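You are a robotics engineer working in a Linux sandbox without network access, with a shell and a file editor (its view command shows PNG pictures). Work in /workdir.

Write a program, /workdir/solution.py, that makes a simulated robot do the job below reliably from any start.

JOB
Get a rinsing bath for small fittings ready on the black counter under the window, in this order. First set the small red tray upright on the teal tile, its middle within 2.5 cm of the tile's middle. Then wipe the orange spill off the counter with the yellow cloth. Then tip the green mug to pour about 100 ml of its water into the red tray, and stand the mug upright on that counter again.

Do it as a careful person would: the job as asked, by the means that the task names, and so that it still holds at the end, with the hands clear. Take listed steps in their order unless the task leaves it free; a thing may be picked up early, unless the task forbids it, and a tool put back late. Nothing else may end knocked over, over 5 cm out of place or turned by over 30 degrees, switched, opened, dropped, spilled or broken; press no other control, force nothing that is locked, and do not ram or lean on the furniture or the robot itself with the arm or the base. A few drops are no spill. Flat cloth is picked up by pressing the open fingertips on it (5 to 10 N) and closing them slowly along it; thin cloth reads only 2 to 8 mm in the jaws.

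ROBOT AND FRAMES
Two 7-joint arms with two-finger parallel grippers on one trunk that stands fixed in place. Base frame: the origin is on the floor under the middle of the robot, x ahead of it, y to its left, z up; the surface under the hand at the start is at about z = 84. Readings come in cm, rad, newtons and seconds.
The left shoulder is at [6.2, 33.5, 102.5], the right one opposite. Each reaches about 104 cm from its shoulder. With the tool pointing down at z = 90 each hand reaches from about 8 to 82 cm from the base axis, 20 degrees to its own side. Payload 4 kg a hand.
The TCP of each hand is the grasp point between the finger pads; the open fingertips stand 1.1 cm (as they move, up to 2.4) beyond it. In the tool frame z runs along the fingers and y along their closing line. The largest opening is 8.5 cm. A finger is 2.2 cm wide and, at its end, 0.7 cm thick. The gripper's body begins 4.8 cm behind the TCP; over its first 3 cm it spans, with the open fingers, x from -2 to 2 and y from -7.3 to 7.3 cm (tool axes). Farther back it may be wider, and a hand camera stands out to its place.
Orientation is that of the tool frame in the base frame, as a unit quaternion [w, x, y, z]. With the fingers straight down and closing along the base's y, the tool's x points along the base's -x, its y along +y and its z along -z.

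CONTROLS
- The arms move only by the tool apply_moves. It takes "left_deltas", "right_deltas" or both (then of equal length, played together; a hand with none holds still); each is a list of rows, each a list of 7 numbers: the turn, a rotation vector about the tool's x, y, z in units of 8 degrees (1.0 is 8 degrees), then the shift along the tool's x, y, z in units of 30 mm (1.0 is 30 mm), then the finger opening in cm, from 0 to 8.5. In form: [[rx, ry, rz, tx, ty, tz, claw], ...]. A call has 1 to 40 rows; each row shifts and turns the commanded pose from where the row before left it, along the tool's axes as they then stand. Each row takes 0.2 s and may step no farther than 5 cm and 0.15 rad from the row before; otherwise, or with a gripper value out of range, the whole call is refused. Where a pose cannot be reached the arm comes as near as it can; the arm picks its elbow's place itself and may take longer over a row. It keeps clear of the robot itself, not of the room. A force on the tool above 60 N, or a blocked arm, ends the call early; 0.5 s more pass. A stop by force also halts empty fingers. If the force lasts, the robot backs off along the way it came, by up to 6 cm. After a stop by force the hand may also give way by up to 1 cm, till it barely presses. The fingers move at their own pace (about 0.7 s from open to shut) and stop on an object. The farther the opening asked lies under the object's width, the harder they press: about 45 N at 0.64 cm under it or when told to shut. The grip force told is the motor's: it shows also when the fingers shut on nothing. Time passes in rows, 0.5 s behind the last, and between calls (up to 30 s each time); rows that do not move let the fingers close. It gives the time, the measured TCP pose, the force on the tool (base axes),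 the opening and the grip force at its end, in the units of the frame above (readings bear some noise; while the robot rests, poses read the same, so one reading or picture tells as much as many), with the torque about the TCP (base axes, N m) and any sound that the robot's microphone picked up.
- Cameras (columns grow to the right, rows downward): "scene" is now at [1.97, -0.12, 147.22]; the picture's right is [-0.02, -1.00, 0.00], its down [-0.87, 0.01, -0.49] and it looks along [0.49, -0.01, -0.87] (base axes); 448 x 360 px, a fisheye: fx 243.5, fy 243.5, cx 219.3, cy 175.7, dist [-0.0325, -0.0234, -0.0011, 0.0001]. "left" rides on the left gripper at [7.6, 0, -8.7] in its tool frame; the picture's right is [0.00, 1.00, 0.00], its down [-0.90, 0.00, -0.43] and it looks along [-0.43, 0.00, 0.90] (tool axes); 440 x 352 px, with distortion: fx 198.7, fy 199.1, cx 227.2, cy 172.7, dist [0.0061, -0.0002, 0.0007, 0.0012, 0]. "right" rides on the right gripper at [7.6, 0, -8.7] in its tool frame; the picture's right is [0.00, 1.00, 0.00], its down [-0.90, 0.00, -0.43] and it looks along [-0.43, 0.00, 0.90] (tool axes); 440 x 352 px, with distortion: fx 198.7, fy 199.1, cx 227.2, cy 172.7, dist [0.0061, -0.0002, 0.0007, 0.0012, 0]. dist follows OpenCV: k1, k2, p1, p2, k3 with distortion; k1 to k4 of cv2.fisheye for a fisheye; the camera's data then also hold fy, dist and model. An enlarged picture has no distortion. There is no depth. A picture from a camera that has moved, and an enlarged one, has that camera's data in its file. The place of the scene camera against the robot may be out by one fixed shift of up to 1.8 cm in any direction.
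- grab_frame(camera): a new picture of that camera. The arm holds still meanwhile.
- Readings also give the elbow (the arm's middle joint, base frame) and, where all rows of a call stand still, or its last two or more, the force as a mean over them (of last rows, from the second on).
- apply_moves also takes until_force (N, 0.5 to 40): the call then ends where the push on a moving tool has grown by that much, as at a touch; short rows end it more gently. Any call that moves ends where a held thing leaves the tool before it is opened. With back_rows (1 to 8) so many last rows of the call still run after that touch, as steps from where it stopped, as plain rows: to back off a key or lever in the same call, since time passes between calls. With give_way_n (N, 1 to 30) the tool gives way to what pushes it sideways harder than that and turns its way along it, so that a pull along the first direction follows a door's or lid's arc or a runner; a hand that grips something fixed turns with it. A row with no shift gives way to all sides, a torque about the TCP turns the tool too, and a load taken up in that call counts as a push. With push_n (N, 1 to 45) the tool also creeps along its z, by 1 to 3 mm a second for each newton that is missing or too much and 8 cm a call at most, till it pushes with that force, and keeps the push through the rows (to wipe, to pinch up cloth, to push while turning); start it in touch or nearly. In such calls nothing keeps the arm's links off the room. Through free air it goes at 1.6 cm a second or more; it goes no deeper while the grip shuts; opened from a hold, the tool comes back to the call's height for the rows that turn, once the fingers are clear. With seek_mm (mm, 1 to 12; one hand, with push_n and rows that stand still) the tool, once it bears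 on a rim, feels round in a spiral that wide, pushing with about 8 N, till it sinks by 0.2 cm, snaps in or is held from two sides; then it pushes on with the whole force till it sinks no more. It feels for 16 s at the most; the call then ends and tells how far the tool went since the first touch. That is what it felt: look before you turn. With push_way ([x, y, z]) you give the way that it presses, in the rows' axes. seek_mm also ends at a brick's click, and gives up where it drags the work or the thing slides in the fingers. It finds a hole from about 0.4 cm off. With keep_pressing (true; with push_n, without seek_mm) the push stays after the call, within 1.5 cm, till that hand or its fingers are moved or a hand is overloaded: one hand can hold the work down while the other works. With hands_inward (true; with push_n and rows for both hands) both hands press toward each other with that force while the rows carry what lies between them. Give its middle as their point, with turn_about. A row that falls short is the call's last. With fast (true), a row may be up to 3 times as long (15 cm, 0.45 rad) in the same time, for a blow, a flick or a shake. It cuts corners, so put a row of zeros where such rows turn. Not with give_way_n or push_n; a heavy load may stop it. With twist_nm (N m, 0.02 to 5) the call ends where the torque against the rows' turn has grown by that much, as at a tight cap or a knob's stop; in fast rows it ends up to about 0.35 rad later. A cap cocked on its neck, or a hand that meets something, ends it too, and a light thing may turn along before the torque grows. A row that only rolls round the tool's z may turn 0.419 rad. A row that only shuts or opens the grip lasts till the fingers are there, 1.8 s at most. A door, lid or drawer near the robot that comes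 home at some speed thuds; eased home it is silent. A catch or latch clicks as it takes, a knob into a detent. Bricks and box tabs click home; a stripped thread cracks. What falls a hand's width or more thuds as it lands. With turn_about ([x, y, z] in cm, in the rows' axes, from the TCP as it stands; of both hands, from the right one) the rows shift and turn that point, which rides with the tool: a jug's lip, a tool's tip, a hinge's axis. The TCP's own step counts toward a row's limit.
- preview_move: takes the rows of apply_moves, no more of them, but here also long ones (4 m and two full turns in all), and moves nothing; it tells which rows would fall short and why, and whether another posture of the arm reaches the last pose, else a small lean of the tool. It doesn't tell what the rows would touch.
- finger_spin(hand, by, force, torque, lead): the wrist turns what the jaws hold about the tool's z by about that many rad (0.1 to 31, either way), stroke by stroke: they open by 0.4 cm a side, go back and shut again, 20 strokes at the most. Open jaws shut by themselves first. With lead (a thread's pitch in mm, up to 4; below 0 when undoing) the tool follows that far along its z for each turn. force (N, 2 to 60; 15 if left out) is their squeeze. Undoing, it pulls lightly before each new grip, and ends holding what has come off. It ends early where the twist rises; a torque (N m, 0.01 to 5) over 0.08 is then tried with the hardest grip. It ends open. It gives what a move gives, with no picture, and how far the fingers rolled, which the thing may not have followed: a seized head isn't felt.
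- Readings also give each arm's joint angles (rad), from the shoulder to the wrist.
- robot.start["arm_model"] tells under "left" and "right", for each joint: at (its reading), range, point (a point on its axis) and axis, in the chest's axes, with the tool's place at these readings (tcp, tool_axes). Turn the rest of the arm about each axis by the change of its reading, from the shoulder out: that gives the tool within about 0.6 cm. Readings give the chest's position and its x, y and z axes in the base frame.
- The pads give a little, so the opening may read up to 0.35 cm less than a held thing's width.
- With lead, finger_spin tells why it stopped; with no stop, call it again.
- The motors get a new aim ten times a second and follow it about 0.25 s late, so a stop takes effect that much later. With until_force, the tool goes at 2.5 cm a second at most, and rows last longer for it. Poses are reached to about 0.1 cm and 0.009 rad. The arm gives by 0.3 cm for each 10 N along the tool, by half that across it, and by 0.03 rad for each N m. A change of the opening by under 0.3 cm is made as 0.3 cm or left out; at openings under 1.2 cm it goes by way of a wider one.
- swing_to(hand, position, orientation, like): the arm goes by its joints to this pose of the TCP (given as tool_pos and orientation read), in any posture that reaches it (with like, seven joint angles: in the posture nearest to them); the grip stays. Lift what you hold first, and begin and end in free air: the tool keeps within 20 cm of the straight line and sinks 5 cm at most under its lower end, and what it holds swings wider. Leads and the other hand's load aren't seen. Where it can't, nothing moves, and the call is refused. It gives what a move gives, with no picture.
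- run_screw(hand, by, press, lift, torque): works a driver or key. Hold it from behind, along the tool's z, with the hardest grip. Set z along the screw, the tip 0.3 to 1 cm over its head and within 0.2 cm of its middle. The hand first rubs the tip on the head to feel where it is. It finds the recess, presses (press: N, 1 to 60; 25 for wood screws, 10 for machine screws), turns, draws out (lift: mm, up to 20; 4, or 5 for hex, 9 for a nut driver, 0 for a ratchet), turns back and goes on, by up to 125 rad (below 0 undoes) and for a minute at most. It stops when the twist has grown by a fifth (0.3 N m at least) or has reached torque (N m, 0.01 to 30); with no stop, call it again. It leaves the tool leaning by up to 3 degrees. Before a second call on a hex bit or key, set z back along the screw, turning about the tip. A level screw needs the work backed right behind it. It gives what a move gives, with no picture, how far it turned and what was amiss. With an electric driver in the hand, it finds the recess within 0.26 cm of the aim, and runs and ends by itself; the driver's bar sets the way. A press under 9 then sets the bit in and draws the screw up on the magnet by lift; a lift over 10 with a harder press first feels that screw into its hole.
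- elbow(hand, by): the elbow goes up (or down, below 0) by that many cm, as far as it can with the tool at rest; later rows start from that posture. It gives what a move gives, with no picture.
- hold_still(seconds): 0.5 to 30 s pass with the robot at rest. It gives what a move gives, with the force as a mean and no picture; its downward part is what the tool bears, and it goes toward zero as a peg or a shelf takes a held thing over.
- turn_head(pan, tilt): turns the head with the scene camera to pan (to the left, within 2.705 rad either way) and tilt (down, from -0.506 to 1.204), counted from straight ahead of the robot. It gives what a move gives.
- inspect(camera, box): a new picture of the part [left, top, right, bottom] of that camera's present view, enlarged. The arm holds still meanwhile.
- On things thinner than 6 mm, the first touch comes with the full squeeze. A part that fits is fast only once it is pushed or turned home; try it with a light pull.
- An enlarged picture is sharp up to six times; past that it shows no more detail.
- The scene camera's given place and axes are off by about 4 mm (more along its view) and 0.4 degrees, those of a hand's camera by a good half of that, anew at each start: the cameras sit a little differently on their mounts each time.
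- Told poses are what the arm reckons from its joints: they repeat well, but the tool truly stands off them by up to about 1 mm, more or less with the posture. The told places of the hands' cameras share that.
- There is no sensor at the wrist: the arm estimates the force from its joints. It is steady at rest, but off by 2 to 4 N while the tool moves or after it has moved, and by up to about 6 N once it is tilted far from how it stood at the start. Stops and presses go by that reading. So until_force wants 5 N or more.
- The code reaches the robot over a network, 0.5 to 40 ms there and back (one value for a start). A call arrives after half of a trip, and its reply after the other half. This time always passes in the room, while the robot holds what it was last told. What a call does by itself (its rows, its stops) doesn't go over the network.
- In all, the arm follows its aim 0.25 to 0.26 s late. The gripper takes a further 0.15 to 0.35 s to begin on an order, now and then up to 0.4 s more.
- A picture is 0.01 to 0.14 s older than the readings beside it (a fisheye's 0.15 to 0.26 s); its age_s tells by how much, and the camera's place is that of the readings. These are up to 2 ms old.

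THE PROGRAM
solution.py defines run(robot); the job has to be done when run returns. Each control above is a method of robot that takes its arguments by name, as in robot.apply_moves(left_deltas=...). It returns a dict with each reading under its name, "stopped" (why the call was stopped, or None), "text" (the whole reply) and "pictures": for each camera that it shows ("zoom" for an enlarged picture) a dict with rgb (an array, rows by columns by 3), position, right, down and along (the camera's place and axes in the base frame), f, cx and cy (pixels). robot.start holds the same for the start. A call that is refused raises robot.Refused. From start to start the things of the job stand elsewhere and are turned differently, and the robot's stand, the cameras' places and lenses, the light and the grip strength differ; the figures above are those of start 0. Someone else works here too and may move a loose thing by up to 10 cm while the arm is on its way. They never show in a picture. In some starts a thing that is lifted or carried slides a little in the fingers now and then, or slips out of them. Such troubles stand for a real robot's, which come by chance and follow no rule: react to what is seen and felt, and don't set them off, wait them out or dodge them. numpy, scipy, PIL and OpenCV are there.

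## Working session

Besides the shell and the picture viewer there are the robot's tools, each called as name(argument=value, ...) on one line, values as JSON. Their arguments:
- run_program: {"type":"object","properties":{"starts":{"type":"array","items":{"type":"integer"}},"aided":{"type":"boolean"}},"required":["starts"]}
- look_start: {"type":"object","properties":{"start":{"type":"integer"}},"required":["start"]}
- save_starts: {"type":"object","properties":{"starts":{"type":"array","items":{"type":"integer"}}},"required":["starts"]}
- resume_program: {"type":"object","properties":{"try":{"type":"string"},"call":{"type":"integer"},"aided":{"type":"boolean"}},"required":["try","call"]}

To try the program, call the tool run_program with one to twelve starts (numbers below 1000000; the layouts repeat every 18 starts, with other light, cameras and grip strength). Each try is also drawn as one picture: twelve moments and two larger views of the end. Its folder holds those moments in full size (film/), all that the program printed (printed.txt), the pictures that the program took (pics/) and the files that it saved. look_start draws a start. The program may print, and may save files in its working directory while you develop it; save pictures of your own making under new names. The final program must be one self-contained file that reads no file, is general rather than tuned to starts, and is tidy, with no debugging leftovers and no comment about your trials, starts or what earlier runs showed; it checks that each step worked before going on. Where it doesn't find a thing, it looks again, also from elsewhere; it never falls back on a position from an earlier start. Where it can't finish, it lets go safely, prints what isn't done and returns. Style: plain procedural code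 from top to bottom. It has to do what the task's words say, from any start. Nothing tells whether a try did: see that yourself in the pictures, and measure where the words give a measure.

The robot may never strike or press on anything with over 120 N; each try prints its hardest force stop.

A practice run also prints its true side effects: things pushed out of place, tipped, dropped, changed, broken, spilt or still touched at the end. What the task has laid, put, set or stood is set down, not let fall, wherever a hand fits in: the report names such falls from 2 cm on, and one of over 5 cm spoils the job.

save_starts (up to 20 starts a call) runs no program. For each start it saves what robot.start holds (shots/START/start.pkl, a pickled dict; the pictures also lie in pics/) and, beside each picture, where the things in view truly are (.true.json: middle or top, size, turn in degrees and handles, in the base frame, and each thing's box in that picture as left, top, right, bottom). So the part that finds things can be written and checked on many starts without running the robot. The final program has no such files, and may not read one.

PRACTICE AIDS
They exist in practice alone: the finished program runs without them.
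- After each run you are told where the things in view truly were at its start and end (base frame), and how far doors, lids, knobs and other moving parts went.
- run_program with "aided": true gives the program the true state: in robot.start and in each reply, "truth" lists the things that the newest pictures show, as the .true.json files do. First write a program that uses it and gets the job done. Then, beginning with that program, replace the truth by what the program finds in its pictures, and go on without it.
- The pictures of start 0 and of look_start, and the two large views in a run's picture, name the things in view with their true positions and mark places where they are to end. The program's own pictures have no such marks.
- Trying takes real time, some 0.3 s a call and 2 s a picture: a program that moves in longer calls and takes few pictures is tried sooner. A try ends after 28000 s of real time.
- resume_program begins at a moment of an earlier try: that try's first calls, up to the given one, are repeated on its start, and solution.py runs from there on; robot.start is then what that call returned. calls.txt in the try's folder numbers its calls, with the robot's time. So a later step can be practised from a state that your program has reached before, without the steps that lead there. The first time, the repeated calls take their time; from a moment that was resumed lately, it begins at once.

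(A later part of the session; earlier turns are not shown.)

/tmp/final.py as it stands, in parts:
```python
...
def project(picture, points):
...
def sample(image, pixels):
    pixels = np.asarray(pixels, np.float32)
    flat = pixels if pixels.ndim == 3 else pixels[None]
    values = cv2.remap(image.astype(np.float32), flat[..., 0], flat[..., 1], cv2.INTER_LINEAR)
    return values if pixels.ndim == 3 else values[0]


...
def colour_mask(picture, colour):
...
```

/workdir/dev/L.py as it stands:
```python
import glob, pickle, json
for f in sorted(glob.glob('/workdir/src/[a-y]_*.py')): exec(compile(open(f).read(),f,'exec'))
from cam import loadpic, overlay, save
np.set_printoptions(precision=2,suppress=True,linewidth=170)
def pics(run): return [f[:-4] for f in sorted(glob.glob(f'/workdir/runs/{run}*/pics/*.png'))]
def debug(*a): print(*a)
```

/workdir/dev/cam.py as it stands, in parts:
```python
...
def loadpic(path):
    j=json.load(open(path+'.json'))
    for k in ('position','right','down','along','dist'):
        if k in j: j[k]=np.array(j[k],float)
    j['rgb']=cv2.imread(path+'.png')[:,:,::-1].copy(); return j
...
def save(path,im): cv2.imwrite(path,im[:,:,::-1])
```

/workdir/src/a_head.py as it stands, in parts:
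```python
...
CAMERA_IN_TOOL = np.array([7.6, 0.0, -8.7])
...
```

run_program(starts=[112,115,116,119,120,122,123,125,109,111,117,118])

```text
start 112: the program ran to its end; ended at 240 s after 171 calls; force stops 0; side effects: none; picture: runs/017_start112/film.png
truly, at the start (base frame, cm): tag tray middle [80.1, -35.2, 85.7], turned -90.0 degrees; wall tile middle [36.7, -31.8, 84.4], turned -176.0 degrees; polishing cloth middle [55.1, 44.9, 84.1], its own corners [[41.8, 58.5, 84.1], [41.4, 32.5, 84.1], [67.7, 31.7, 84.1], [68.1, 57.8, 84.1]], 100% lying open; mug middle [62.9, 5.7, 90.0], turned 146.0 degrees; window counter top [58.0, -5.0, 84.0], turned -90.0 degrees; counter cloth middle [55.1, -55.2, 84.1], its own corners [[41.8, -41.5, 84.1], [41.4, -67.5, 84.1], [67.7, -68.3, 84.1], [68.0, -42.2, 84.1]], 100% lying open
truly, at the end (base frame, cm): tag tray middle [36.6, -31.7, 86.6], turned -150.0 degrees; wall tile middle [36.7, -31.8, 84.4], turned -176.0 degrees; polishing cloth middle [54.4, 43.3, 84.8], its own corners [[37.2, 46.5, 84.1], [47.6, 35.7, 84.0], [66.0, 39.4, 84.1], [60.9, 54.4, 84.1]], 56% lying open; mug middle [48.6, -15.6, 90.0], turned 136.0 degrees; window counter top [58.0, -5.0, 84.0], turned -90.0 degrees; counter cloth middle [55.1, -55.2, 84.1], its own corners [[41.8, -41.5, 84.1], [41.4, -67.5, 84.1], [67.7, -68.3, 84.1], [68.0, -42.2, 84.1]], 100% lying open
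Done: the tray is 0.1 cm off the tile's middle, the spill is gone, 110 ml poured.

start 115: the program ran to its end; ended at 214 s after 159 calls; force stops 0; side effects: none; picture: runs/017_start115/film.png
truly, at the start (base frame, cm): tag tray middle [87.7, -45.0, 85.7], turned -90.0 degrees; wall tile middle [46.1, -33.3, 84.4], turned -21.0 degrees; polishing cloth middle [60.1, 29.9, 84.1], its own corners [[46.8, 43.5, 84.1], [46.4, 17.5, 84.1], [72.7, 16.7, 84.1], [73.1, 42.8, 84.1]], 100% lying open; mug middle [83.1, -10.9, 90.0], turned 137.0 degrees; window counter top [63.0, -20.0, 84.0], turned -90.0 degrees
truly, at the end (base frame, cm): tag tray middle [45.6, -33.6, 86.6], turned -75.0 degrees; wall tile middle [45.6, -33.4, 84.4], turned -22.0 degrees; polishing cloth middle [59.3, 28.8, 84.7], its own corners [[45.9, 40.5, 84.1], [51.9, 23.7, 84.0], [70.6, 23.3, 84.1], [70.5, 39.5, 84.1]], 66% lying open; mug middle [68.5, -23.0, 90.0], turned 140.0 degrees; window counter top [63.0, -20.0, 84.0], turned -90.0 degrees; counter cloth middle [60.1, -70.2, 84.1], its own corners [[46.8, -56.5, 84.1], [46.4, -82.5, 84.1], [72.7, -83.3, 84.1], [73.0, -57.2, 84.1]], 100% lying open
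truly, parts that move: third window base cupboard door turns from 0 (shut) to 92 (open) degrees: 0 at the start, 0 to 0 on the way, 0 at the end
Done: the tray is 0.4 cm off the tile's middle, the spill is gone, 94 ml poured.

start 116: the program ran to its end; ended at 245 s after 170 calls; force stops 0; side effects: none; picture: runs/017_start116/film.png
truly, at the start (base frame, cm): tag tray middle [74.9, -46.1, 85.7], turned -90.0 degrees; wall tile middle [58.0, -29.2, 84.4], turned 175.0 degrees; polishing cloth middle [60.1, 24.9, 84.1], its own corners [[46.8, 38.5, 84.1], [46.4, 12.5, 84.1], [72.7, 11.7, 84.1], [73.1, 37.8, 84.1]], 100% lying open; mug middle [65.2, -5.7, 90.0], turned 156.0 degrees; window counter top [63.0, -25.0, 84.0], turned -90.0 degrees
truly, at the end (base frame, cm): tag tray middle [58.1, -29.2, 86.6], turned -75.0 degrees; wall tile middle [58.0, -29.2, 84.4], turned 175.0 degrees; polishing cloth middle [60.5, 25.5, 84.4], its own corners [[46.2, 36.9, 84.1], [51.9, 19.7, 84.0], [71.0, 14.0, 84.1], [72.4, 35.2, 84.1]], 71% lying open; mug middle [74.0, -15.7, 90.0], turned 158.0 degrees; window counter top [63.0, -25.0, 84.0], turned -90.0 degrees; counter cloth middle [60.1, -75.2, 84.1], its own corners [[46.8, -61.5, 84.1], [46.4, -87.5, 84.1], [72.7, -88.3, 84.1], [73.0, -62.2, 84.1]], 100% lying open
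Done: the tray is 0.2 cm off the tile's middle, the spill is gone, 98 ml poured.

start 119: the program ran to its end; ended at 235 s after 167 calls; force stops 0; side effects: none; picture: runs/017_start119/film.png
truly, at the start (base frame, cm): tag tray middle [74.8, -35.7, 85.7], turned -90.0 degrees; wall tile middle [37.5, 7.2, 84.4], turned -128.0 degrees; polishing cloth middle [50.1, 49.9, 84.1], its own corners [[36.8, 63.5, 84.1], [36.4, 37.5, 84.1], [62.7, 36.7, 84.1], [63.1, 62.8, 84.1]], 100% lying open; mug middle [57.6, 2.6, 90.0], turned -162.0 degrees; window counter top [53.0, 0.0, 84.0], turned -90.0 degrees; counter cloth middle [50.1, -50.1, 84.1], its own corners [[36.8, -36.5, 84.1], [36.4, -62.5, 84.1], [62.7, -63.3, 84.1], [63.0, -37.2, 84.1]], 100% lying open
truly, at the end (base frame, cm): tag tray middle [36.9, 8.0, 86.6], turned -60.0 degrees; wall tile middle [37.0, 7.9, 84.4], turned -131.0 degrees; polishing cloth middle [48.2, 49.7, 84.6], its own corners [[31.8, 53.9, 84.1], [38.5, 45.6, 84.1], [57.8, 42.0, 84.1], [55.5, 62.8, 84.1]], 61% lying open; mug middle [57.6, 2.0, 90.0], turned -174.0 degrees; window counter top [53.0, 0.0, 84.0], turned -90.0 degrees; counter cloth middle [50.1, -50.1, 84.1], its own corners [[36.8, -36.5, 84.1], [36.4, -62.5, 84.1], [62.7, -63.3, 84.1], [63.0, -37.2, 84.1]], 100% lying open
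Done: the tray is 0.2 cm off the tile's middle, the spill is gone, 108 ml poured.

start 120: the program ran to its end; ended at 276 s after 194 calls; force stops 0; side effects: none; picture: runs/017_start120/film.png
truly, at the start (base frame, cm): tag tray middle [78.3, -14.4, 85.7], turned -90.0 degrees; wall tile middle [43.9, -34.1, 84.4], turned 49.0 degrees; polishing cloth middle [60.1, 29.9, 84.1], its own corners [[46.8, 43.5, 84.1], [46.4, 17.5, 84.1], [72.7, 16.7, 84.1], [73.1, 42.8, 84.1]], 100% lying open; mug middle [80.3, 4.6, 90.0], turned 117.0 degrees; window counter top [63.0, -20.0, 84.0], turned -90.0 degrees
truly, at the end (base frame, cm): tag tray middle [44.2, -34.3, 86.6], turned -75.0 degrees; wall tile middle [43.9, -34.1, 84.4], turned 49.0 degrees; polishing cloth middle [60.0, 29.4, 85.0], its own corners [[54.6, 25.7, 85.4], [60.2, 31.0, 84.7], [60.6, 21.3, 85.0], [64.0, 39.0, 84.1]], 37% lying open; mug middle [60.8, -18.0, 90.0], turned 141.0 degrees; window counter top [63.0, -20.0, 84.0], turned -90.0 degrees; counter cloth middle [60.1, -70.2, 84.1], its own corners [[46.8, -56.5, 84.1], [46.4, -82.5, 84.1], [72.7, -83.3, 84.1], [73.0, -57.2, 84.1]], 100% lying open
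truly, parts that move: third window base cupboard door turns from 0 (shut) to 92 (open) degrees: 0 at the start, 0 to 0 on the way, 0 at the end
Done: the tray is 0.5 cm off the tile's middle, the spill is gone, 101 ml poured.

start 122: the program ran to its end; ended at 236 s after 162 calls; force stops 0; side effects: none; picture: runs/017_start122/film.png
truly, at the start (base frame, cm): tag tray middle [88.4, -23.3, 85.7], turned -90.0 degrees; wall tile middle [67.4, -19.6, 84.4], turned 129.0 degrees; polishing cloth middle [65.1, 24.8, 84.1], its own corners [[51.8, 38.5, 84.1], [51.4, 12.5, 84.1], [77.7, 11.7, 84.1], [78.1, 37.8, 84.1]], 100% lying open; mug middle [91.1, 12.0, 90.0], turned -24.0 degrees; window counter top [68.0, -25.0, 84.0], turned -90.0 degrees
truly, at the end (base frame, cm): tag tray middle [67.9, -19.5, 86.6], turned -75.0 degrees; wall tile middle [67.4, -19.6, 84.4], turned 129.0 degrees; polishing cloth middle [65.2, 25.5, 84.6], its own corners [[56.4, 39.6, 84.1], [56.4, 18.6, 84.0], [76.9, 18.1, 84.1], [75.4, 36.1, 84.1]], 63% lying open; mug middle [52.5, -2.9, 90.0], turned 0.0 degrees; window counter top [68.0, -25.0, 84.0], turned -90.0 degrees
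truly, parts that move: third window base cupboard door turns from 0 (shut) to 92 (open) degrees: 0 at the start, 0 to 0 on the way, 0 at the end
Done: the tray is 0.4 cm off the tile's middle, the spill is gone, 110 ml poured.

start 123: the program ran to its end; ended at 260 s after 209 calls; force stops 0; side effects: none; picture: runs/017_start123/film.png
truly, at the start (base frame, cm): tag tray middle [76.4, -39.9, 85.7], turned -90.0 degrees; wall tile middle [54.1, -51.9, 84.4], turned -113.0 degrees; polishing cloth middle [60.1, 19.9, 84.1], its own corners [[46.8, 33.5, 84.1], [46.4, 7.5, 84.1], [72.7, 6.7, 84.1], [73.1, 32.8, 84.1]], 100% lying open; mug middle [73.2, -11.6, 90.0], turned -59.0 degrees; window counter top [63.0, -30.0, 84.0], turned -90.0 degrees
truly, at the end (base frame, cm): tag tray middle [54.1, -51.7, 86.6], turned -90.0 degrees; wall tile middle [54.1, -51.9, 84.4], turned -113.0 degrees; polishing cloth middle [60.5, 19.5, 84.6], its own corners [[51.9, 34.8, 84.1], [52.5, 17.0, 84.0], [61.0, 4.9, 84.1], [74.8, 26.3, 84.1]], 68% lying open; mug middle [64.9, -31.7, 90.0], turned -43.0 degrees; window counter top [63.0, -30.0, 84.0], turned -90.0 degrees
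truly, parts that move: third window base cupboard door turns from 0 (shut) to 92 (open) degrees: 0 at the start, 0 to 0 on the way, 0 at the end
Done: the tray is 0.2 cm off the tile's middle, the spill is gone, 97 ml poured.

start 125: the program ran to its end; ended at 246 s after 170 calls; force stops 0; side effects: none; picture: runs/017_start125/film.png
truly, at the start (base frame, cm): tag tray middle [76.8, -43.2, 85.7], turned -90.0 degrees; wall tile middle [57.2, -35.8, 84.4], turned 133.0 degrees; polishing cloth middle [65.1, 29.8, 84.1], its own corners [[51.8, 43.5, 84.1], [51.4, 17.5, 84.1], [77.7, 16.7, 84.1], [78.1, 42.8, 84.1]], 100% lying open; mug middle [69.7, -2.0, 90.0], turned -44.0 degrees; window counter top [68.0, -20.0, 84.0], turned -90.0 degrees
truly, at the end (base frame, cm): tag tray middle [57.2, -35.7, 86.6], turned -75.0 degrees; wall tile middle [57.2, -35.8, 84.4], turned 133.0 degrees; polishing cloth middle [65.3, 28.8, 84.8], its own corners [[52.6, 41.1, 84.1], [56.9, 25.5, 84.0], [71.0, 16.0, 84.1], [78.7, 37.3, 84.1]], 67% lying open; mug middle [61.0, -17.6, 90.0], turned -14.0 degrees; window counter top [68.0, -20.0, 84.0], turned -90.0 degrees
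Done: the tray is 0.1 cm off the tile's middle, the spill is gone, 101 ml poured.

start 109: the program ran to its end; ended at 228 s after 160 calls; force stops 0; side effects: none; picture: runs/017_start109/film.png
truly, at the start (base frame, cm): tag tray middle [74.2, -42.3, 85.7], turned -90.0 degrees; wall tile middle [45.6, -19.0, 84.4], turned 123.0 degrees; polishing cloth middle [60.1, 29.9, 84.1], its own corners [[46.8, 43.5, 84.1], [46.4, 17.5, 84.1], [72.7, 16.7, 84.1], [73.1, 42.8, 84.1]], 100% lying open; mug middle [85.5, 0.9, 90.0], turned 130.0 degrees; window counter top [63.0, -20.0, 84.0], turned -90.0 degrees
truly, at the end (base frame, cm): tag tray middle [45.7, -18.9, 86.6], turned -60.0 degrees; wall tile middle [45.6, -19.0, 84.4], turned 123.0 degrees; polishing cloth middle [61.1, 29.1, 84.6], its own corners [[48.0, 41.9, 84.1], [55.5, 22.0, 84.0], [71.7, 18.3, 84.1], [73.9, 37.7, 84.1]], 67% lying open; mug middle [52.9, 1.9, 90.0], turned 154.0 degrees; window counter top [63.0, -20.0, 84.0], turned -90.0 degrees; counter cloth middle [60.1, -70.2, 84.1], its own corners [[46.8, -56.5, 84.1], [46.4, -82.5, 84.1], [72.7, -83.3, 84.1], [73.0, -57.2, 84.1]], 100% lying open
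Done: the tray is 0.2 cm off the tile's middle, the spill is gone, 107 ml poured.

start 111: the program ran to its end; ended at 205 s after 143 calls; force stops 0; side effects: none; picture: runs/017_start111/film.png
truly, at the start (base frame, cm): tag tray middle [75.6, -34.4, 85.7], turned -90.0 degrees; wall tile middle [34.9, -31.8, 84.4], turned 136.0 degrees; polishing cloth middle [50.1, 39.9, 84.1], its own corners [[36.8, 53.5, 84.1], [36.4, 27.5, 84.1], [62.7, 26.7, 84.1], [63.1, 52.8, 84.1]], 100% lying open; mug middle [68.5, 1.5, 90.0], turned 50.0 degrees; window counter top [53.0, -10.0, 84.0], turned -90.0 degrees
truly, at the end (base frame, cm): tag tray middle [35.0, -31.5, 86.6], turned -165.0 degrees; wall tile middle [34.9, -31.8, 84.4], turned 136.0 degrees; polishing cloth middle [51.1, 38.5, 84.5], its own corners [[40.3, 52.0, 84.1], [41.4, 38.1, 84.0], [54.4, 25.3, 84.1], [65.8, 45.4, 84.1]], 70% lying open; mug middle [49.2, -17.2, 90.0], turned 59.0 degrees; window counter top [53.0, -10.0, 84.0], turned -90.0 degrees; counter cloth middle [50.1, -60.1, 84.1], its own corners [[36.8, -46.5, 84.1], [36.4, -72.5, 84.1], [62.7, -73.3, 84.1], [63.0, -47.2, 84.1]], 100% lying open
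truly, parts that move: fourth window base cupboard door turns from 0 (shut) to 92 (open) degrees: 0 at the start, 0 to 0 on the way, 0 at the end; third window base cupboard door turns from 0 (shut) to 92 (open) degrees: 0 at the start, 0 to 0 on the way, 0 at the end
Done: the tray is 0.9 cm off the tile's middle, the spill is gone, 97 ml poured.

start 117: the program ran to its end; ended at 194 s after 142 calls; force stops 0; side effects: none; picture: runs/017_start117/film.png
truly, at the start (base frame, cm): tag tray middle [82.1, -28.4, 85.7], turned -90.0 degrees; wall tile middle [49.3, -48.2, 84.4], turned 131.0 degrees; polishing cloth middle [60.1, 24.9, 84.1], its own corners [[46.8, 38.5, 84.1], [46.4, 12.5, 84.1], [72.7, 11.7, 84.1], [73.1, 37.8, 84.1]], 100% lying open; mug middle [80.6, -14.0, 90.0], turned -9.0 degrees; window counter top [63.0, -25.0, 84.0], turned -90.0 degrees
truly, at the end (base frame, cm): tag tray middle [49.4, -48.3, 86.6], turned -90.0 degrees; wall tile middle [49.3, -48.2, 84.4], turned 131.0 degrees; polishing cloth middle [59.6, 23.0, 84.4], its own corners [[46.8, 36.3, 84.1], [52.5, 17.2, 84.1], [69.4, 10.6, 84.1], [72.7, 33.2, 84.1]], 76% lying open; mug middle [60.5, -32.1, 90.0], turned -31.0 degrees; window counter top [63.0, -25.0, 84.0], turned -90.0 degrees; counter cloth middle [60.1, -75.2, 84.1], its own corners [[46.8, -61.5, 84.1], [46.4, -87.5, 84.1], [72.7, -88.3, 84.1], [73.0, -62.2, 84.1]], 100% lying open
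truly, parts that move: third window base cupboard door turns from 0 (shut) to 92 (open) degrees: 0 at the start, 0 to 0 on the way, 0 at the end
Done: the tray is 0.1 cm off the tile's middle, the spill is gone, 97 ml poured.

start 118: the program ran to its end; ended at 232 s after 162 calls; force stops 0; side effects: none; picture: runs/017_start118/film.png
truly, at the start (base frame, cm): tag tray middle [80.6, -33.7, 85.7], turned -90.0 degrees; wall tile middle [63.4, -8.5, 84.4], turned 95.0 degrees; polishing cloth middle [60.1, 24.9, 84.1], its own corners [[46.8, 38.5, 84.1], [46.4, 12.5, 84.1], [72.7, 11.7, 84.1], [73.1, 37.8, 84.1]], 100% lying open; mug middle [83.9, 21.5, 90.0], turned -174.0 degrees; window counter top [63.0, -25.0, 84.0], turned -90.0 degrees
truly, at the end (base frame, cm): tag tray middle [63.6, -8.1, 86.6], turned -76.0 degrees; wall tile middle [63.4, -8.5, 84.4], turned 95.0 degrees; polishing cloth middle [61.3, 27.4, 84.5], its own corners [[51.3, 42.2, 84.1], [47.6, 17.8, 84.1], [66.1, 14.3, 84.0], [74.7, 35.2, 84.1]], 82% lying open; mug middle [48.8, 2.3, 90.0], turned 177.0 degrees; window counter top [63.0, -25.0, 84.0], turned -90.0 degrees; counter cloth middle [60.1, -75.2, 84.1], its own corners [[46.8, -61.5, 84.1], [46.4, -87.5, 84.1], [72.7, -88.3, 84.1], [73.0, -62.2, 84.1]], 100% lying open
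Done: the tray is 0.6 cm off the tile's middle, the spill is gone, 104 ml poured.
```

```bash
cd /workdir; cat > dev/ends.py <<'E'
# ends.py RUN -> top-down sheet from the last scene picture
import sys
exec(open('/workdir/dev/L.py').read())
from PIL import Image, ImageDraw
tiles=[]
for d in sorted(glob.glob('/workdir/runs/'+sys.argv[1]+'*')):
    p=loadpic(sorted(glob.glob(d+'/pics/*scene.png'))[-1][:-4])
    xs,ys=np.arange(92,22,-0.33),np.arange(62,-64,-0.33)
    g=np.stack([xs[:,None]+0*ys[None],ys[None]+0*xs[:,None],np.full((len(xs),len(ys)),84.)],-1)
    im=Image.fromarray(sample(p['rgb'],project(p,g)).astype(np.uint8)); ImageDraw.Draw(im).text((2,2),d.split('/')[-1],fill=(255,255,0)); tiles.append(im)
w,h=tiles[0].size; W=Image.new('RGB',((w+2)*3,(h+2)*((len(tiles)+2)//3)))
for k,im in enumerate(tiles): W.paste(im,((w+2)*(k%3),(h+2)*(k//3)))
W.save('/workdir/viz/t.png')
E
cd dev; python3 ends.py 017
```

```text
(no output)
```

View /workdir/viz/t.png

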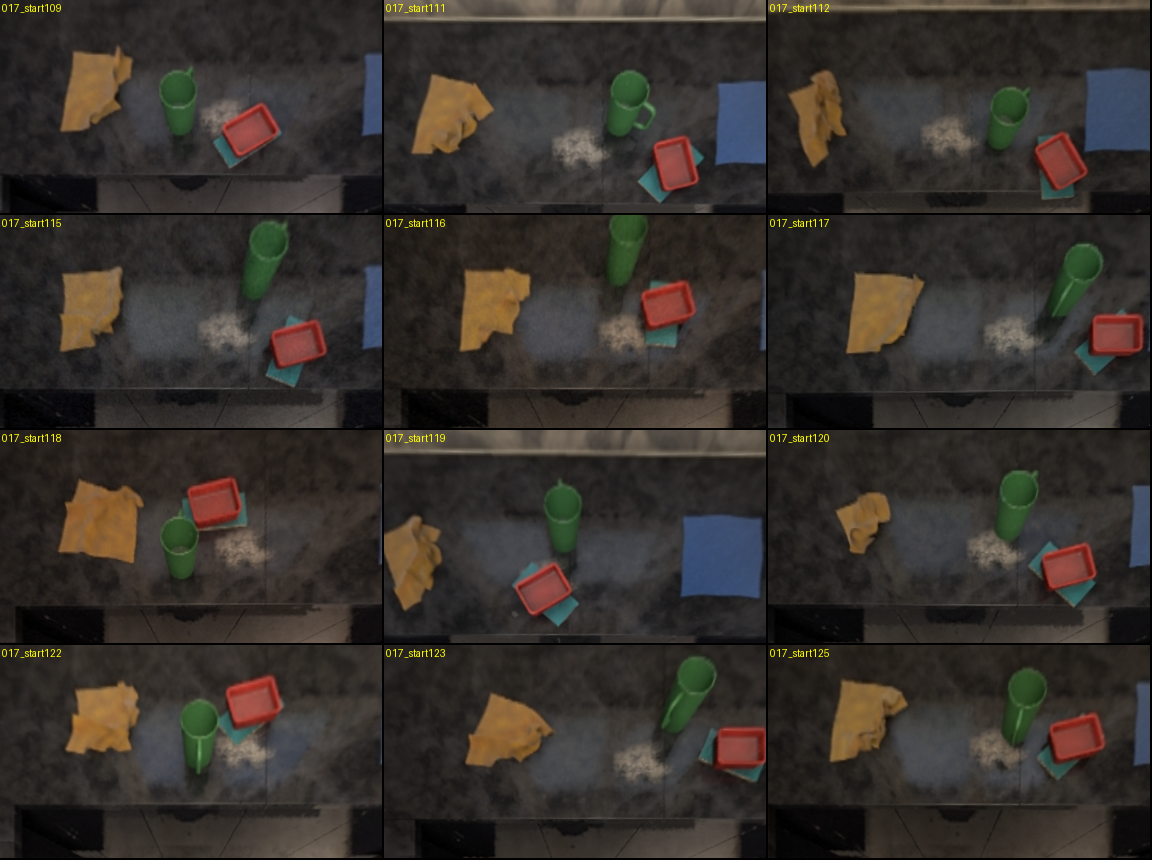

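View /workdir/runs/017_start120/film.png

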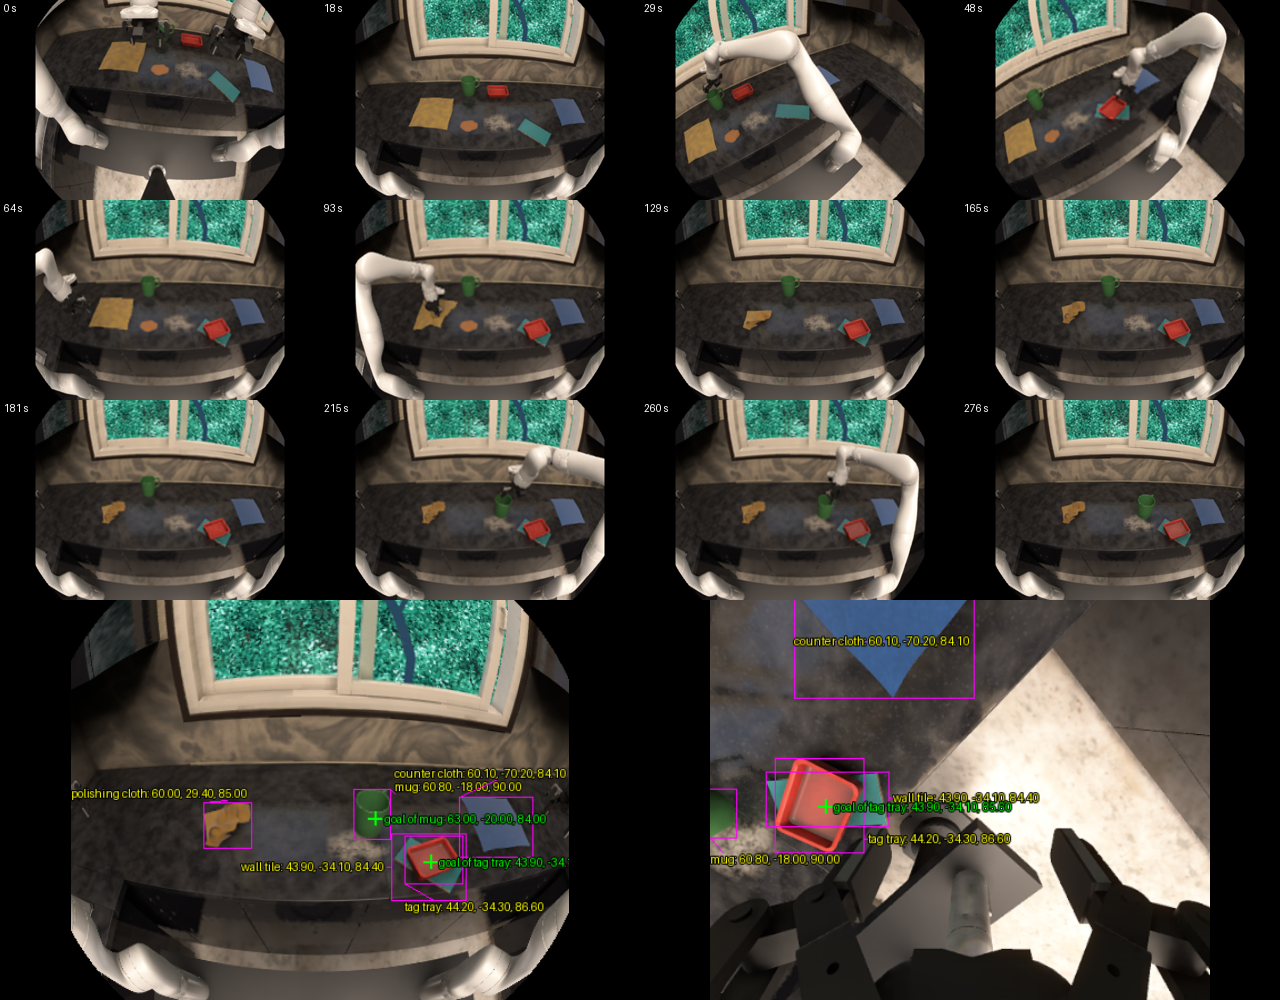

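run_program(starts=[198,200,203,204,211,214,202,205,208,209,212,213])

```text
start 198: the program ran to its end; ended at 237 s after 163 calls; force stops 0; side effects: none; picture: runs/018_start198/film.png
truly, at the start (base frame, cm): tag tray middle [71.0, -39.8, 85.7], turned -90.0 degrees; wall tile middle [55.0, -20.1, 84.4], turned 170.0 degrees; polishing cloth middle [70.1, 24.8, 84.1], its own corners [[56.8, 38.5, 84.1], [56.4, 12.5, 84.1], [82.7, 11.7, 84.1], [83.1, 37.8, 84.1]], 100% lying open; mug middle [97.2, -0.2, 90.0], turned -40.0 degrees; window counter top [73.0, -25.0, 84.0], turned -90.0 degrees
truly, at the end (base frame, cm): tag tray middle [55.0, -20.2, 86.6], turned -60.0 degrees; wall tile middle [55.0, -20.1, 84.4], turned 170.0 degrees; polishing cloth middle [70.8, 23.6, 84.5], its own corners [[58.7, 37.1, 84.2], [61.3, 21.4, 84.0], [77.1, 10.4, 84.1], [84.6, 32.7, 84.1]], 74% lying open; mug middle [52.0, 0.6, 90.0], turned -12.0 degrees; window counter top [73.0, -25.0, 84.0], turned -90.0 degrees
truly, parts that move: third window base cupboard door turns from 0 (shut) to 92 (open) degrees: 0 at the start, 0 to 0 on the way, 0 at the end
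Done: the tray is 0.2 cm off the tile's middle, the spill is gone, 107 ml poured.

start 200: the program ran to its end; ended at 241 s after 167 calls; force stops 0; side effects: none; picture: runs/018_start200/film.png
truly, at the start (base frame, cm): tag tray middle [82.8, -24.9, 85.7], turned -90.0 degrees; wall tile middle [65.1, -25.0, 84.4], turned 73.0 degrees; polishing cloth middle [70.1, 24.8, 84.1], its own corners [[56.8, 38.5, 84.1], [56.4, 12.5, 84.1], [82.7, 11.7, 84.1], [83.1, 37.8, 84.1]], 100% lying open; mug middle [77.7, 2.7, 90.0], turned 32.0 degrees; window counter top [73.0, -25.0, 84.0], turned -90.0 degrees
truly, at the end (base frame, cm): tag tray middle [65.1, -24.8, 86.6], turned -90.0 degrees; wall tile middle [65.1, -25.0, 84.4], turned 73.0 degrees; polishing cloth middle [70.2, 25.5, 84.5], its own corners [[56.3, 36.3, 84.1], [61.2, 20.2, 84.0], [76.5, 23.9, 84.0], [82.5, 36.0, 84.1]], 67% lying open; mug middle [82.0, -9.9, 90.0], turned 31.0 degrees; window counter top [73.0, -25.0, 84.0], turned -90.0 degrees
Done: the tray is 0.2 cm off the tile's middle, the spill is gone, 98 ml poured.

start 203: the program ran to its end; ended at 228 s after 171 calls; force stops 0; side effects: none; picture: runs/018_start203/film.png
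truly, at the start (base frame, cm): tag tray middle [61.6, -55.8, 85.7], turned -90.0 degrees; wall tile middle [56.1, -32.7, 84.4], turned 41.0 degrees; polishing cloth middle [70.1, 19.9, 84.1], its own corners [[56.8, 33.5, 84.1], [56.4, 7.5, 84.1], [82.7, 6.8, 84.1], [83.1, 32.8, 84.1]], 100% lying open; mug middle [96.4, -12.9, 90.0], turned 145.0 degrees; window counter top [73.0, -30.0, 84.0], turned -90.0 degrees
truly, at the end (base frame, cm): tag tray middle [56.1, -32.4, 86.6], turned -105.0 degrees; wall tile middle [56.1, -32.7, 84.4], turned 41.0 degrees; polishing cloth middle [68.4, 19.9, 84.4], its own corners [[50.3, 23.7, 84.1], [64.4, 7.8, 84.1], [83.6, 16.1, 84.1], [74.1, 35.1, 84.1]], 78% lying open; mug middle [59.6, -12.3, 90.0], turned 160.0 degrees; window counter top [73.0, -30.0, 84.0], turned -90.0 degrees
Done: the tray is 0.4 cm off the tile's middle, the spill is gone, 98 ml poured.

start 204: the program ran to its end; ended at 239 s after 169 calls; force stops 0; side effects: none; picture: runs/018_start204/film.png
truly, at the start (base frame, cm): tag tray middle [84.6, -25.8, 85.7], turned -90.0 degrees; wall tile middle [41.8, -37.4, 84.4], turned -119.0 degrees; polishing cloth middle [60.1, 29.9, 84.1], its own corners [[46.8, 43.5, 84.1], [46.4, 17.5, 84.1], [72.7, 16.7, 84.1], [73.1, 42.8, 84.1]], 100% lying open; mug middle [51.1, -10.2, 90.0], turned 61.0 degrees; window counter top [63.0, -20.0, 84.0], turned -90.0 degrees
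truly, at the end (base frame, cm): tag tray middle [41.9, -37.3, 86.6], turned -120.0 degrees; wall tile middle [41.8, -37.4, 84.4], turned -119.0 degrees; polishing cloth middle [59.6, 30.0, 84.5], its own corners [[44.0, 39.2, 84.1], [53.5, 21.5, 84.0], [73.4, 23.1, 84.1], [70.1, 41.6, 84.1]], 70% lying open; mug middle [58.1, -21.5, 90.0], turned 14.0 degrees; window counter top [63.0, -20.0, 84.0], turned -90.0 degrees; counter cloth middle [60.1, -70.2, 84.1], its own corners [[46.8, -56.5, 84.1], [46.4, -82.5, 84.1], [72.7, -83.3, 84.1], [73.0, -57.2, 84.1]], 100% lying open
truly, parts that move: third window base cupboard door turns from 0 (shut) to 92 (open) degrees: 0 at the start, 0 to 0 on the way, 0 at the end
Done: the tray is 0.2 cm off the tile's middle, the spill is gone, 100 ml poured.

start 211: the program ran to its end; ended at 221 s after 160 calls; force stops 0; side effects: none; picture: runs/018_start211/film.png
truly, at the start (base frame, cm): tag tray middle [70.8, -46.3, 85.7], turned -90.0 degrees; wall tile middle [50.0, -29.3, 84.4], turned -160.0 degrees; polishing cloth middle [65.1, 19.8, 84.1], its own corners [[51.8, 33.5, 84.1], [51.4, 7.5, 84.1], [77.7, 6.7, 84.1], [78.1, 32.8, 84.1]], 100% lying open; mug middle [92.5, -37.2, 90.0], turned 94.0 degrees; window counter top [68.0, -30.0, 84.0], turned -90.0 degrees
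truly, at the end (base frame, cm): tag tray middle [50.1, -29.3, 86.6], turned -105.0 degrees; wall tile middle [50.0, -29.3, 84.4], turned -160.0 degrees; polishing cloth middle [66.4, 19.2, 84.4], its own corners [[56.6, 34.8, 84.1], [58.6, 11.3, 84.0], [73.2, 5.7, 84.1], [81.0, 25.2, 84.1]], 74% lying open; mug middle [59.2, -9.7, 90.0], turned 152.0 degrees; window counter top [68.0, -30.0, 84.0], turned -90.0 degrees
truly, parts that move: third window base cupboard door turns from 0 (shut) to 92 (open) degrees: 0 at the start, 0 to 0 on the way, 0 at the end
Done: the tray is 0.1 cm off the tile's middle, the spill is gone, 104 ml poured.

start 214: the program ran to its end; ended at 241 s after 176 calls; force stops 0; side effects: none; picture: runs/018_start214/film.png
truly, at the start (base frame, cm): tag tray middle [69.1, -3.4, 85.7], turned -90.0 degrees; wall tile middle [70.3, -32.9, 84.4], turned -114.0 degrees; polishing cloth middle [65.1, 29.8, 84.1], its own corners [[51.8, 43.5, 84.1], [51.4, 17.5, 84.1], [77.7, 16.7, 84.1], [78.1, 42.8, 84.1]], 100% lying open; mug middle [88.9, -3.8, 90.0], turned 44.0 degrees; window counter top [68.0, -20.0, 84.0], turned -90.0 degrees
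truly, at the end (base frame, cm): tag tray middle [70.4, -33.1, 86.6], turned -90.0 degrees; wall tile middle [70.3, -32.9, 84.4], turned -114.0 degrees; polishing cloth middle [65.4, 29.7, 84.5], its own corners [[51.3, 41.0, 84.1], [59.0, 21.2, 84.0], [71.3, 16.8, 84.1], [77.3, 39.6, 84.1]], 69% lying open; mug middle [58.1, -19.0, 90.0], turned 17.0 degrees
truly, parts that move: third window base cupboard door turns from 0 (shut) to 92 (open) degrees: 0 at the start, 0 to 0 on the way, 0 at the end
Done: the tray is 0.4 cm off the tile's middle, the spill is gone, 102 ml poured.

start 202: the program ran to its end; ended at 217 s after 164 calls; force stops 0; side effects: none; picture: runs/018_start202/film.png
truly, at the start (base frame, cm): tag tray middle [80.1, -35.2, 85.7], turned -90.0 degrees; wall tile middle [36.7, -31.8, 84.4], turned -176.0 degrees; polishing cloth middle [55.1, 44.9, 84.1], its own corners [[41.8, 58.5, 84.1], [41.4, 32.5, 84.1], [67.7, 31.7, 84.1], [68.1, 57.8, 84.1]], 100% lying open; mug middle [62.9, 5.7, 90.0], turned 146.0 degrees; window counter top [58.0, -5.0, 84.0], turned -90.0 degrees
truly, at the end (base frame, cm): tag tray middle [36.7, -31.6, 86.6], turned -75.0 degrees; wall tile middle [36.7, -31.8, 84.4], turned -176.0 degrees; polishing cloth middle [54.8, 44.0, 84.7], its own corners [[38.2, 47.2, 84.1], [49.6, 35.6, 84.1], [65.4, 44.4, 84.1], [61.9, 58.2, 84.1]], 63% lying open; mug middle [51.2, -14.7, 90.0], turned 149.0 degrees; window counter top [58.0, -5.0, 84.0], turned -90.0 degrees; counter cloth middle [55.1, -55.2, 84.1], its own corners [[41.8, -41.5, 84.1], [41.4, -67.5, 84.1], [67.7, -68.3, 84.1], [68.0, -42.2, 84.1]], 100% lying open
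Done: the tray is 0.2 cm off the tile's middle, the spill is gone, 95 ml poured.

start 205: the program ran to its end; ended at 226 s after 161 calls; force stops 0; side effects: none; picture: runs/018_start205/film.png
truly, at the start (base frame, cm): tag tray middle [87.7, -45.0, 85.7], turned -90.0 degrees; wall tile middle [46.1, -33.3, 84.4], turned -21.0 degrees; polishing cloth middle [60.1, 29.9, 84.1], its own corners [[46.8, 43.5, 84.1], [46.4, 17.5, 84.1], [72.7, 16.7, 84.1], [73.1, 42.8, 84.1]], 100% lying open; mug middle [83.1, -10.9, 90.0], turned 137.0 degrees; window counter top [63.0, -20.0, 84.0], turned -90.0 degrees
truly, at the end (base frame, cm): tag tray middle [46.3, -33.4, 86.6], turned -60.0 degrees; wall tile middle [46.1, -33.3, 84.4], turned -21.0 degrees; polishing cloth middle [59.5, 30.1, 84.6], its own corners [[42.8, 37.0, 84.9], [53.3, 19.6, 84.0], [72.7, 20.6, 84.1], [68.4, 42.5, 84.1]], 68% lying open; mug middle [60.9, -17.3, 90.0], turned 164.0 degrees; counter cloth middle [60.1, -70.2, 84.1], its own corners [[46.8, -56.5, 84.1], [46.4, -82.5, 84.1], [72.7, -83.3, 84.1], [73.0, -57.2, 84.1]], 100% lying open
truly, parts that move: third window base cupboard door turns from 0 (shut) to 92 (open) degrees: 0 at the start, 0 to 0 on the way, 0 at the end
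Done: the tray is 0.3 cm off the tile's middle, the spill is gone, 104 ml poured.

start 208: the program ran to its end; ended at 278 s after 206 calls; force stops 0; side effects: none; picture: runs/018_start208/film.png
truly, at the start (base frame, cm): tag tray middle [80.6, -33.7, 85.7], turned -90.0 degrees; wall tile middle [63.4, -8.5, 84.4], turned 95.0 degrees; polishing cloth middle [60.1, 24.9, 84.1], its own corners [[46.8, 38.5, 84.1], [46.4, 12.5, 84.1], [72.7, 11.8, 84.1], [73.1, 37.8, 84.1]], 100% lying open; mug middle [83.9, 21.5, 90.0], turned -174.0 degrees; window counter top [63.0, -25.0, 84.0], turned -90.0 degrees
truly, at the end (base frame, cm): tag tray middle [63.4, -8.2, 86.6], turned -75.0 degrees; wall tile middle [63.4, -8.5, 84.4], turned 95.0 degrees; polishing cloth middle [58.0, 25.6, 84.6], its own corners [[43.6, 36.7, 84.2], [49.8, 16.1, 84.1], [69.6, 17.0, 84.0], [65.2, 37.9, 84.1]], 68% lying open; mug middle [49.5, 6.0, 90.0], turned -170.0 degrees; window counter top [63.0, -25.0, 84.0], turned -90.0 degrees; counter cloth middle [60.1, -75.1, 84.1], its own corners [[46.8, -61.5, 84.1], [46.4, -87.5, 84.1], [72.7, -88.2, 84.1], [73.0, -62.2, 84.1]], 100% lying open
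Done: the tray is 0.1 cm off the tile's middle, the spill is gone, 97 ml poured.

start 209: the program ran to its end; ended at 218 s after 160 calls; force stops 0; side effects: none; picture: runs/018_start209/film.png
truly, at the start (base frame, cm): tag tray middle [74.8, -35.7, 85.7], turned -90.0 degrees; wall tile middle [37.5, 7.2, 84.4], turned -128.0 degrees; polishing cloth middle [50.1, 49.9, 84.1], its own corners [[36.8, 63.5, 84.1], [36.4, 37.5, 84.1], [62.7, 36.7, 84.1], [63.1, 62.8, 84.1]], 100% lying open; mug middle [57.6, 2.6, 90.0], turned -162.0 degrees; window counter top [53.0, 0.0, 84.0], turned -90.0 degrees; counter cloth middle [50.1, -50.1, 84.1], its own corners [[36.8, -36.5, 84.1], [36.4, -62.5, 84.1], [62.7, -63.3, 84.1], [63.0, -37.2, 84.1]], 100% lying open
truly, at the end (base frame, cm): tag tray middle [37.4, 7.3, 86.6], turned -60.0 degrees; wall tile middle [37.5, 7.2, 84.4], turned -128.0 degrees; polishing cloth middle [47.6, 50.1, 84.5], its own corners [[31.1, 57.4, 84.6], [39.9, 40.8, 84.1], [57.2, 40.0, 84.1], [56.6, 63.6, 84.1]], 74% lying open; mug middle [57.6, 2.8, 90.0], turned -161.0 degrees; window counter top [53.0, 0.0, 84.0], turned -90.0 degrees; counter cloth middle [50.1, -50.1, 84.1], its own corners [[36.8, -36.5, 84.1], [36.4, -62.5, 84.1], [62.7, -63.3, 84.1], [63.0, -37.2, 84.1]], 100% lying open
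truly, parts that move: third window base cupboard door turns from 0 (shut) to 92 (open) degrees: 0 at the start, 0 to 0 on the way, 0 at the end
Done: the tray is 0.2 cm off the tile's middle, the spill is gone, 104 ml poured.

start 212: the program ran to its end; ended at 245 s after 166 calls; force stops 0; side effects: none; picture: runs/018_start212/film.png
truly, at the start (base frame, cm): tag tray middle [88.4, -23.3, 85.7], turned -90.0 degrees; wall tile middle [67.4, -19.6, 84.4], turned 129.0 degrees; polishing cloth middle [65.1, 24.8, 84.1], its own corners [[51.8, 38.5, 84.1], [51.4, 12.5, 84.1], [77.7, 11.7, 84.1], [78.1, 37.8, 84.1]], 100% lying open; mug middle [91.1, 12.0, 90.0], turned -24.0 degrees; window counter top [68.0, -25.0, 84.0], turned -90.0 degrees
truly, at the end (base frame, cm): tag tray middle [67.5, -19.8, 86.6], turned -75.0 degrees; wall tile middle [67.4, -19.6, 84.4], turned 129.0 degrees; polishing cloth middle [64.9, 25.2, 84.5], its own corners [[56.8, 39.5, 84.1], [55.9, 20.5, 84.1], [66.9, 17.4, 84.1], [75.8, 36.1, 84.1]], 63% lying open; mug middle [52.9, -1.6, 90.0], turned 0.0 degrees; window counter top [68.0, -25.0, 84.0], turned -90.0 degrees
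truly, parts that move: third window base cupboard door turns from 0 (shut) to 92 (open) degrees: 0 at the start, 0 to 0 on the way, 0 at the end
Done: the tray is 0.2 cm off the tile's middle, the spill is gone, 109 ml poured.

start 213: the program ran to its end; ended at 204 s after 146 calls; force stops 0; side effects: none; picture: runs/018_start213/film.png
truly, at the start (base frame, cm): tag tray middle [76.4, -39.9, 85.7], turned -90.0 degrees; wall tile middle [54.1, -51.9, 84.4], turned -113.0 degrees; polishing cloth middle [60.1, 19.9, 84.1], its own corners [[46.8, 33.5, 84.1], [46.4, 7.5, 84.1], [72.7, 6.7, 84.1], [73.1, 32.8, 84.1]], 100% lying open; mug middle [73.2, -11.6, 90.0], turned -59.0 degrees; window counter top [63.0, -30.0, 84.0], turned -90.0 degrees
truly, at the end (base frame, cm): tag tray middle [54.1, -52.0, 86.6], turned -105.0 degrees; wall tile middle [54.1, -51.9, 84.4], turned -113.0 degrees; polishing cloth middle [59.7, 20.1, 84.6], its own corners [[44.1, 23.9, 84.1], [52.0, 11.2, 84.0], [71.7, 8.5, 84.1], [67.5, 33.4, 84.1]], 71% lying open; mug middle [64.7, -29.0, 90.0], turned -57.0 degrees; window counter top [63.0, -30.0, 84.0], turned -90.0 degrees
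Done: the tray is 0.1 cm off the tile's middle, the spill is gone, 97 ml poured.
```

```bash
cd /workdir; sed -n '1,3p;24,34p' runs/017_start120/calls.txt | cut -c1-160
```

```text
1 7.8 s swing_to
2 16.1 s swing_to
3 17.3 s turn_head
24 32.1 s apply_moves
25 32.1 s grab_frame
26 35.0 s apply_moves
27 37.1 s apply_moves
28 42.1 s apply_moves
29 42.1 s grab_frame
30 42.1 s inspect
31 43.2 s apply_moves
32 45.2 s apply_moves
33 46.9 s apply_moves
34 48.3 s apply_moves
```

```bash
cd /workdir/dev; python3 ends.py 018; cat > story.py <<'E'
# compact story of a try from its calls and pictures
import sys
exec(open('/workdir/dev/L.py').read())
for d in sorted(sum([glob.glob(f'/workdir/runs/{r}*') for r in sys.argv[1:]],[])):
    calls=[l.split() for l in open(d+'/calls.txt') if l[0].isdigit()]
    fs=iter(f for f in sorted(glob.glob(d+'/pics/*.png')) if not f.split('/')[-1].startswith('000'))
    out=''; last=0; moves=0; base=None
    for c in calls:
        t=float(c[1])
        if c[3]=='apply_moves':
            moves+=1
        if c[3] in('grab_frame','inspect'):
            f=next(fs); p=loadpic(f[:-4]); cam=f.split('_')[-1][:-4]
            if cam=='zoom': tag='z' if p['position'][2]>140 else 'W'
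            elif cam=='scene': tag=''
            else:
                ax=Rotation.from_matrix(np.column_stack([-0.9*p['down']-0.43*p['along'],p['right'],-0.43*p['down']+0.9*p['along']])).as_matrix()
                tcp=p['position']-ax@CAMERA_IN_TOOL; g=colour_mask(p,'green').mean(); r=colour_mask(p,'red').mean()
                v=np.asarray(p['rgb'])[270:340,205:250].mean(); shut=colour_mask(p,'green')[300:350,215:240].mean()<0.3 and g>0.06
                if tcp[2]<95 and r>0.04 and g<0.06: tag='T'
                elif g>0.065: tag='(%d)'%round(g*100)
                else: tag='.'
                if tag=='.' and moves>=8 and t-last>20: tag='[%dm %ds].'%(moves,t-last)
            if tag: out+=(str(moves) if tag=='z' and moves else '')+tag; moves=0; last=t
    print(d[14:],out)
E
python3 story.py 017 018; echo; python3 story.py 016_start24 015_start27 016_start36
```

```text
017_start109 ..zT3z....[14m 47s]......(9)(9)(9)(9)(9)..W(7)(13)(13)(13)(12)(13)(13)(10)(13)..W(7)(7)
017_start111 ..zT3z....[14m 46s]......W.(9)(9)(9)(9)(9)(9)(9)(9)(7)(9)..W..
017_start112 ..zT3z.....[14m 42s]....[9m 22s]......W.(10)(10)(10)(9)(9)(9)(9)(9)(8)(9)..W(7)(7)
017_start115 ..zT...zT3z....[14m 47s]......W.(9)(9)(9)(9)(9)(9)(9).(9)..W..
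017_start116 ...zT3z......(11)(11)(11)(11)..[14m 46s]......W(7)(11)(12)(12)(12)(12)(9)(12)..W..
017_start117 ...zT3z....[14m 45s]......W.(8)(8)(8)(8)(8)(8)(8).(9)..W(8)(8)
017_start118 ..zT3z.....[14m 45s]......(9)(9)(9)(9)(9)(9)..W.(12)(12)(12)(13)(13)(10)(13)..W..
017_start119 ...zT....zT3z.....[14m 43s].......W(7)(14)(14)(14)(14)(14)(13)(15)..W..
017_start120 .(7).zT3z.....[14m 47s]....[9m 26s]......(9)(9)(9)(9)(9)..W(7)(14)(14)(14)(14)(14)(14)(11)(15)..W..
017_start122 ..zT3z....[14m 46s]......(7)(7)(7)(7)(7)(7)..W.(11)(11)(10)(10)(11)(11)(8)(12)..W..
017_start123 ...zT....zT3z.....[14m 42s]......W.(8).....W.(8)(8)(8)(8)(8)(8)(8)(8).(9)..W..
017_start125 ..zT3z......(10)(10)(10)(10)..[14m 52s]..(7)(7)..W(7)(12)(12)(12)(12)(12)(9)(13)..W(8)(7)
018_start198 ..zT3z....[14m 40s]......(7)(7)(7).(7)(7)..W(7)(13)(13)(13)(13)(13)(13)(10)(14)..W(7)(7)
018_start200 ..zT3z......(8)(8)(8)(8)..[14m 40s]......W.(8)(8)(8)(9)(9)(9)(7)(9)..W..
018_start202 ..zT...zT3z.....[14m 40s]......W.(11)(11)(11)(11)(11)(11)(11)(11)(8)(12)..W..
018_start203 ..zT..zT3z....[14m 43s]......(7)(7)(7)(7)(7)(7)..W(7)(14)(14)(14)(14)(14)(12)(15)..W..
018_start204 ...zT3z..(7)...(9)(9)(10)(10).[14m 49s]......W.(12)(12)(12)(12)(11)(9)(12)..W..
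018_start205 ..zT3z....[14m 46s]......(9)(9)(9)(9)(9)..W(7)(14)(13)(14)(14)(14)(14)(11)(14)..W(7)(7)
018_start208 ..zT3z.....[14m 47s]....zT3z....(10)(10).....(9)(9)(9)(9)(9)..W.(11)(11)(11)(12)(12)(10)(12)..W(7)(7)
018_start209 (7)..zT(7)..zT3z(7)(7)..[14m 46s].......W(8)(15)(15)(14)(15)(15)(12)(16)..W..
018_start211 ...zT3z....[14m 41s]......(8)(8)(8)(8)(8)(8)..W(8)(16)(16)(16)(17)(16)(14)(17)..W(8)(8)
018_start212 ..zTT3z....[14m 44s]......(7)(7)(7)(7)(7)(7)..W.(11)(11)(11)(11)(11)(11)(8)(12)..W..
018_start213 ..zT3z.....[14m 46s]......W.(8)(8)(8)(8)(8)(8)(8)(8).(9)..W..
018_start214 ...zT3z....[14m 46s]......(8)(8)(8)(7)(8)(8)..W.(10)(10)(9)(10)(10)(8)(11)..W...

015_start27 ...zT..(7).zT..zT3z....[14m 42s]......W.(8)(8)(7)(7)(7)(8)(7).(8)..W(7)(12)(12)(12)(12)(12)(12)(10)(11)..W(7)(7)
016_start24 ...zT3z..(7)...(10)(10)(10)(10).[14m 41s]......W(7)(12)(12)....W(7)(12)(12)(11)(12)(11)(9)(12)..W..
016_start36 ..zT..zT3z....[14m 39s]......(7)(7)(7)(7)(7)(7)..W.(11)(11)(11)(12)(12)(12)(9)(12)..W(7)(7)
```

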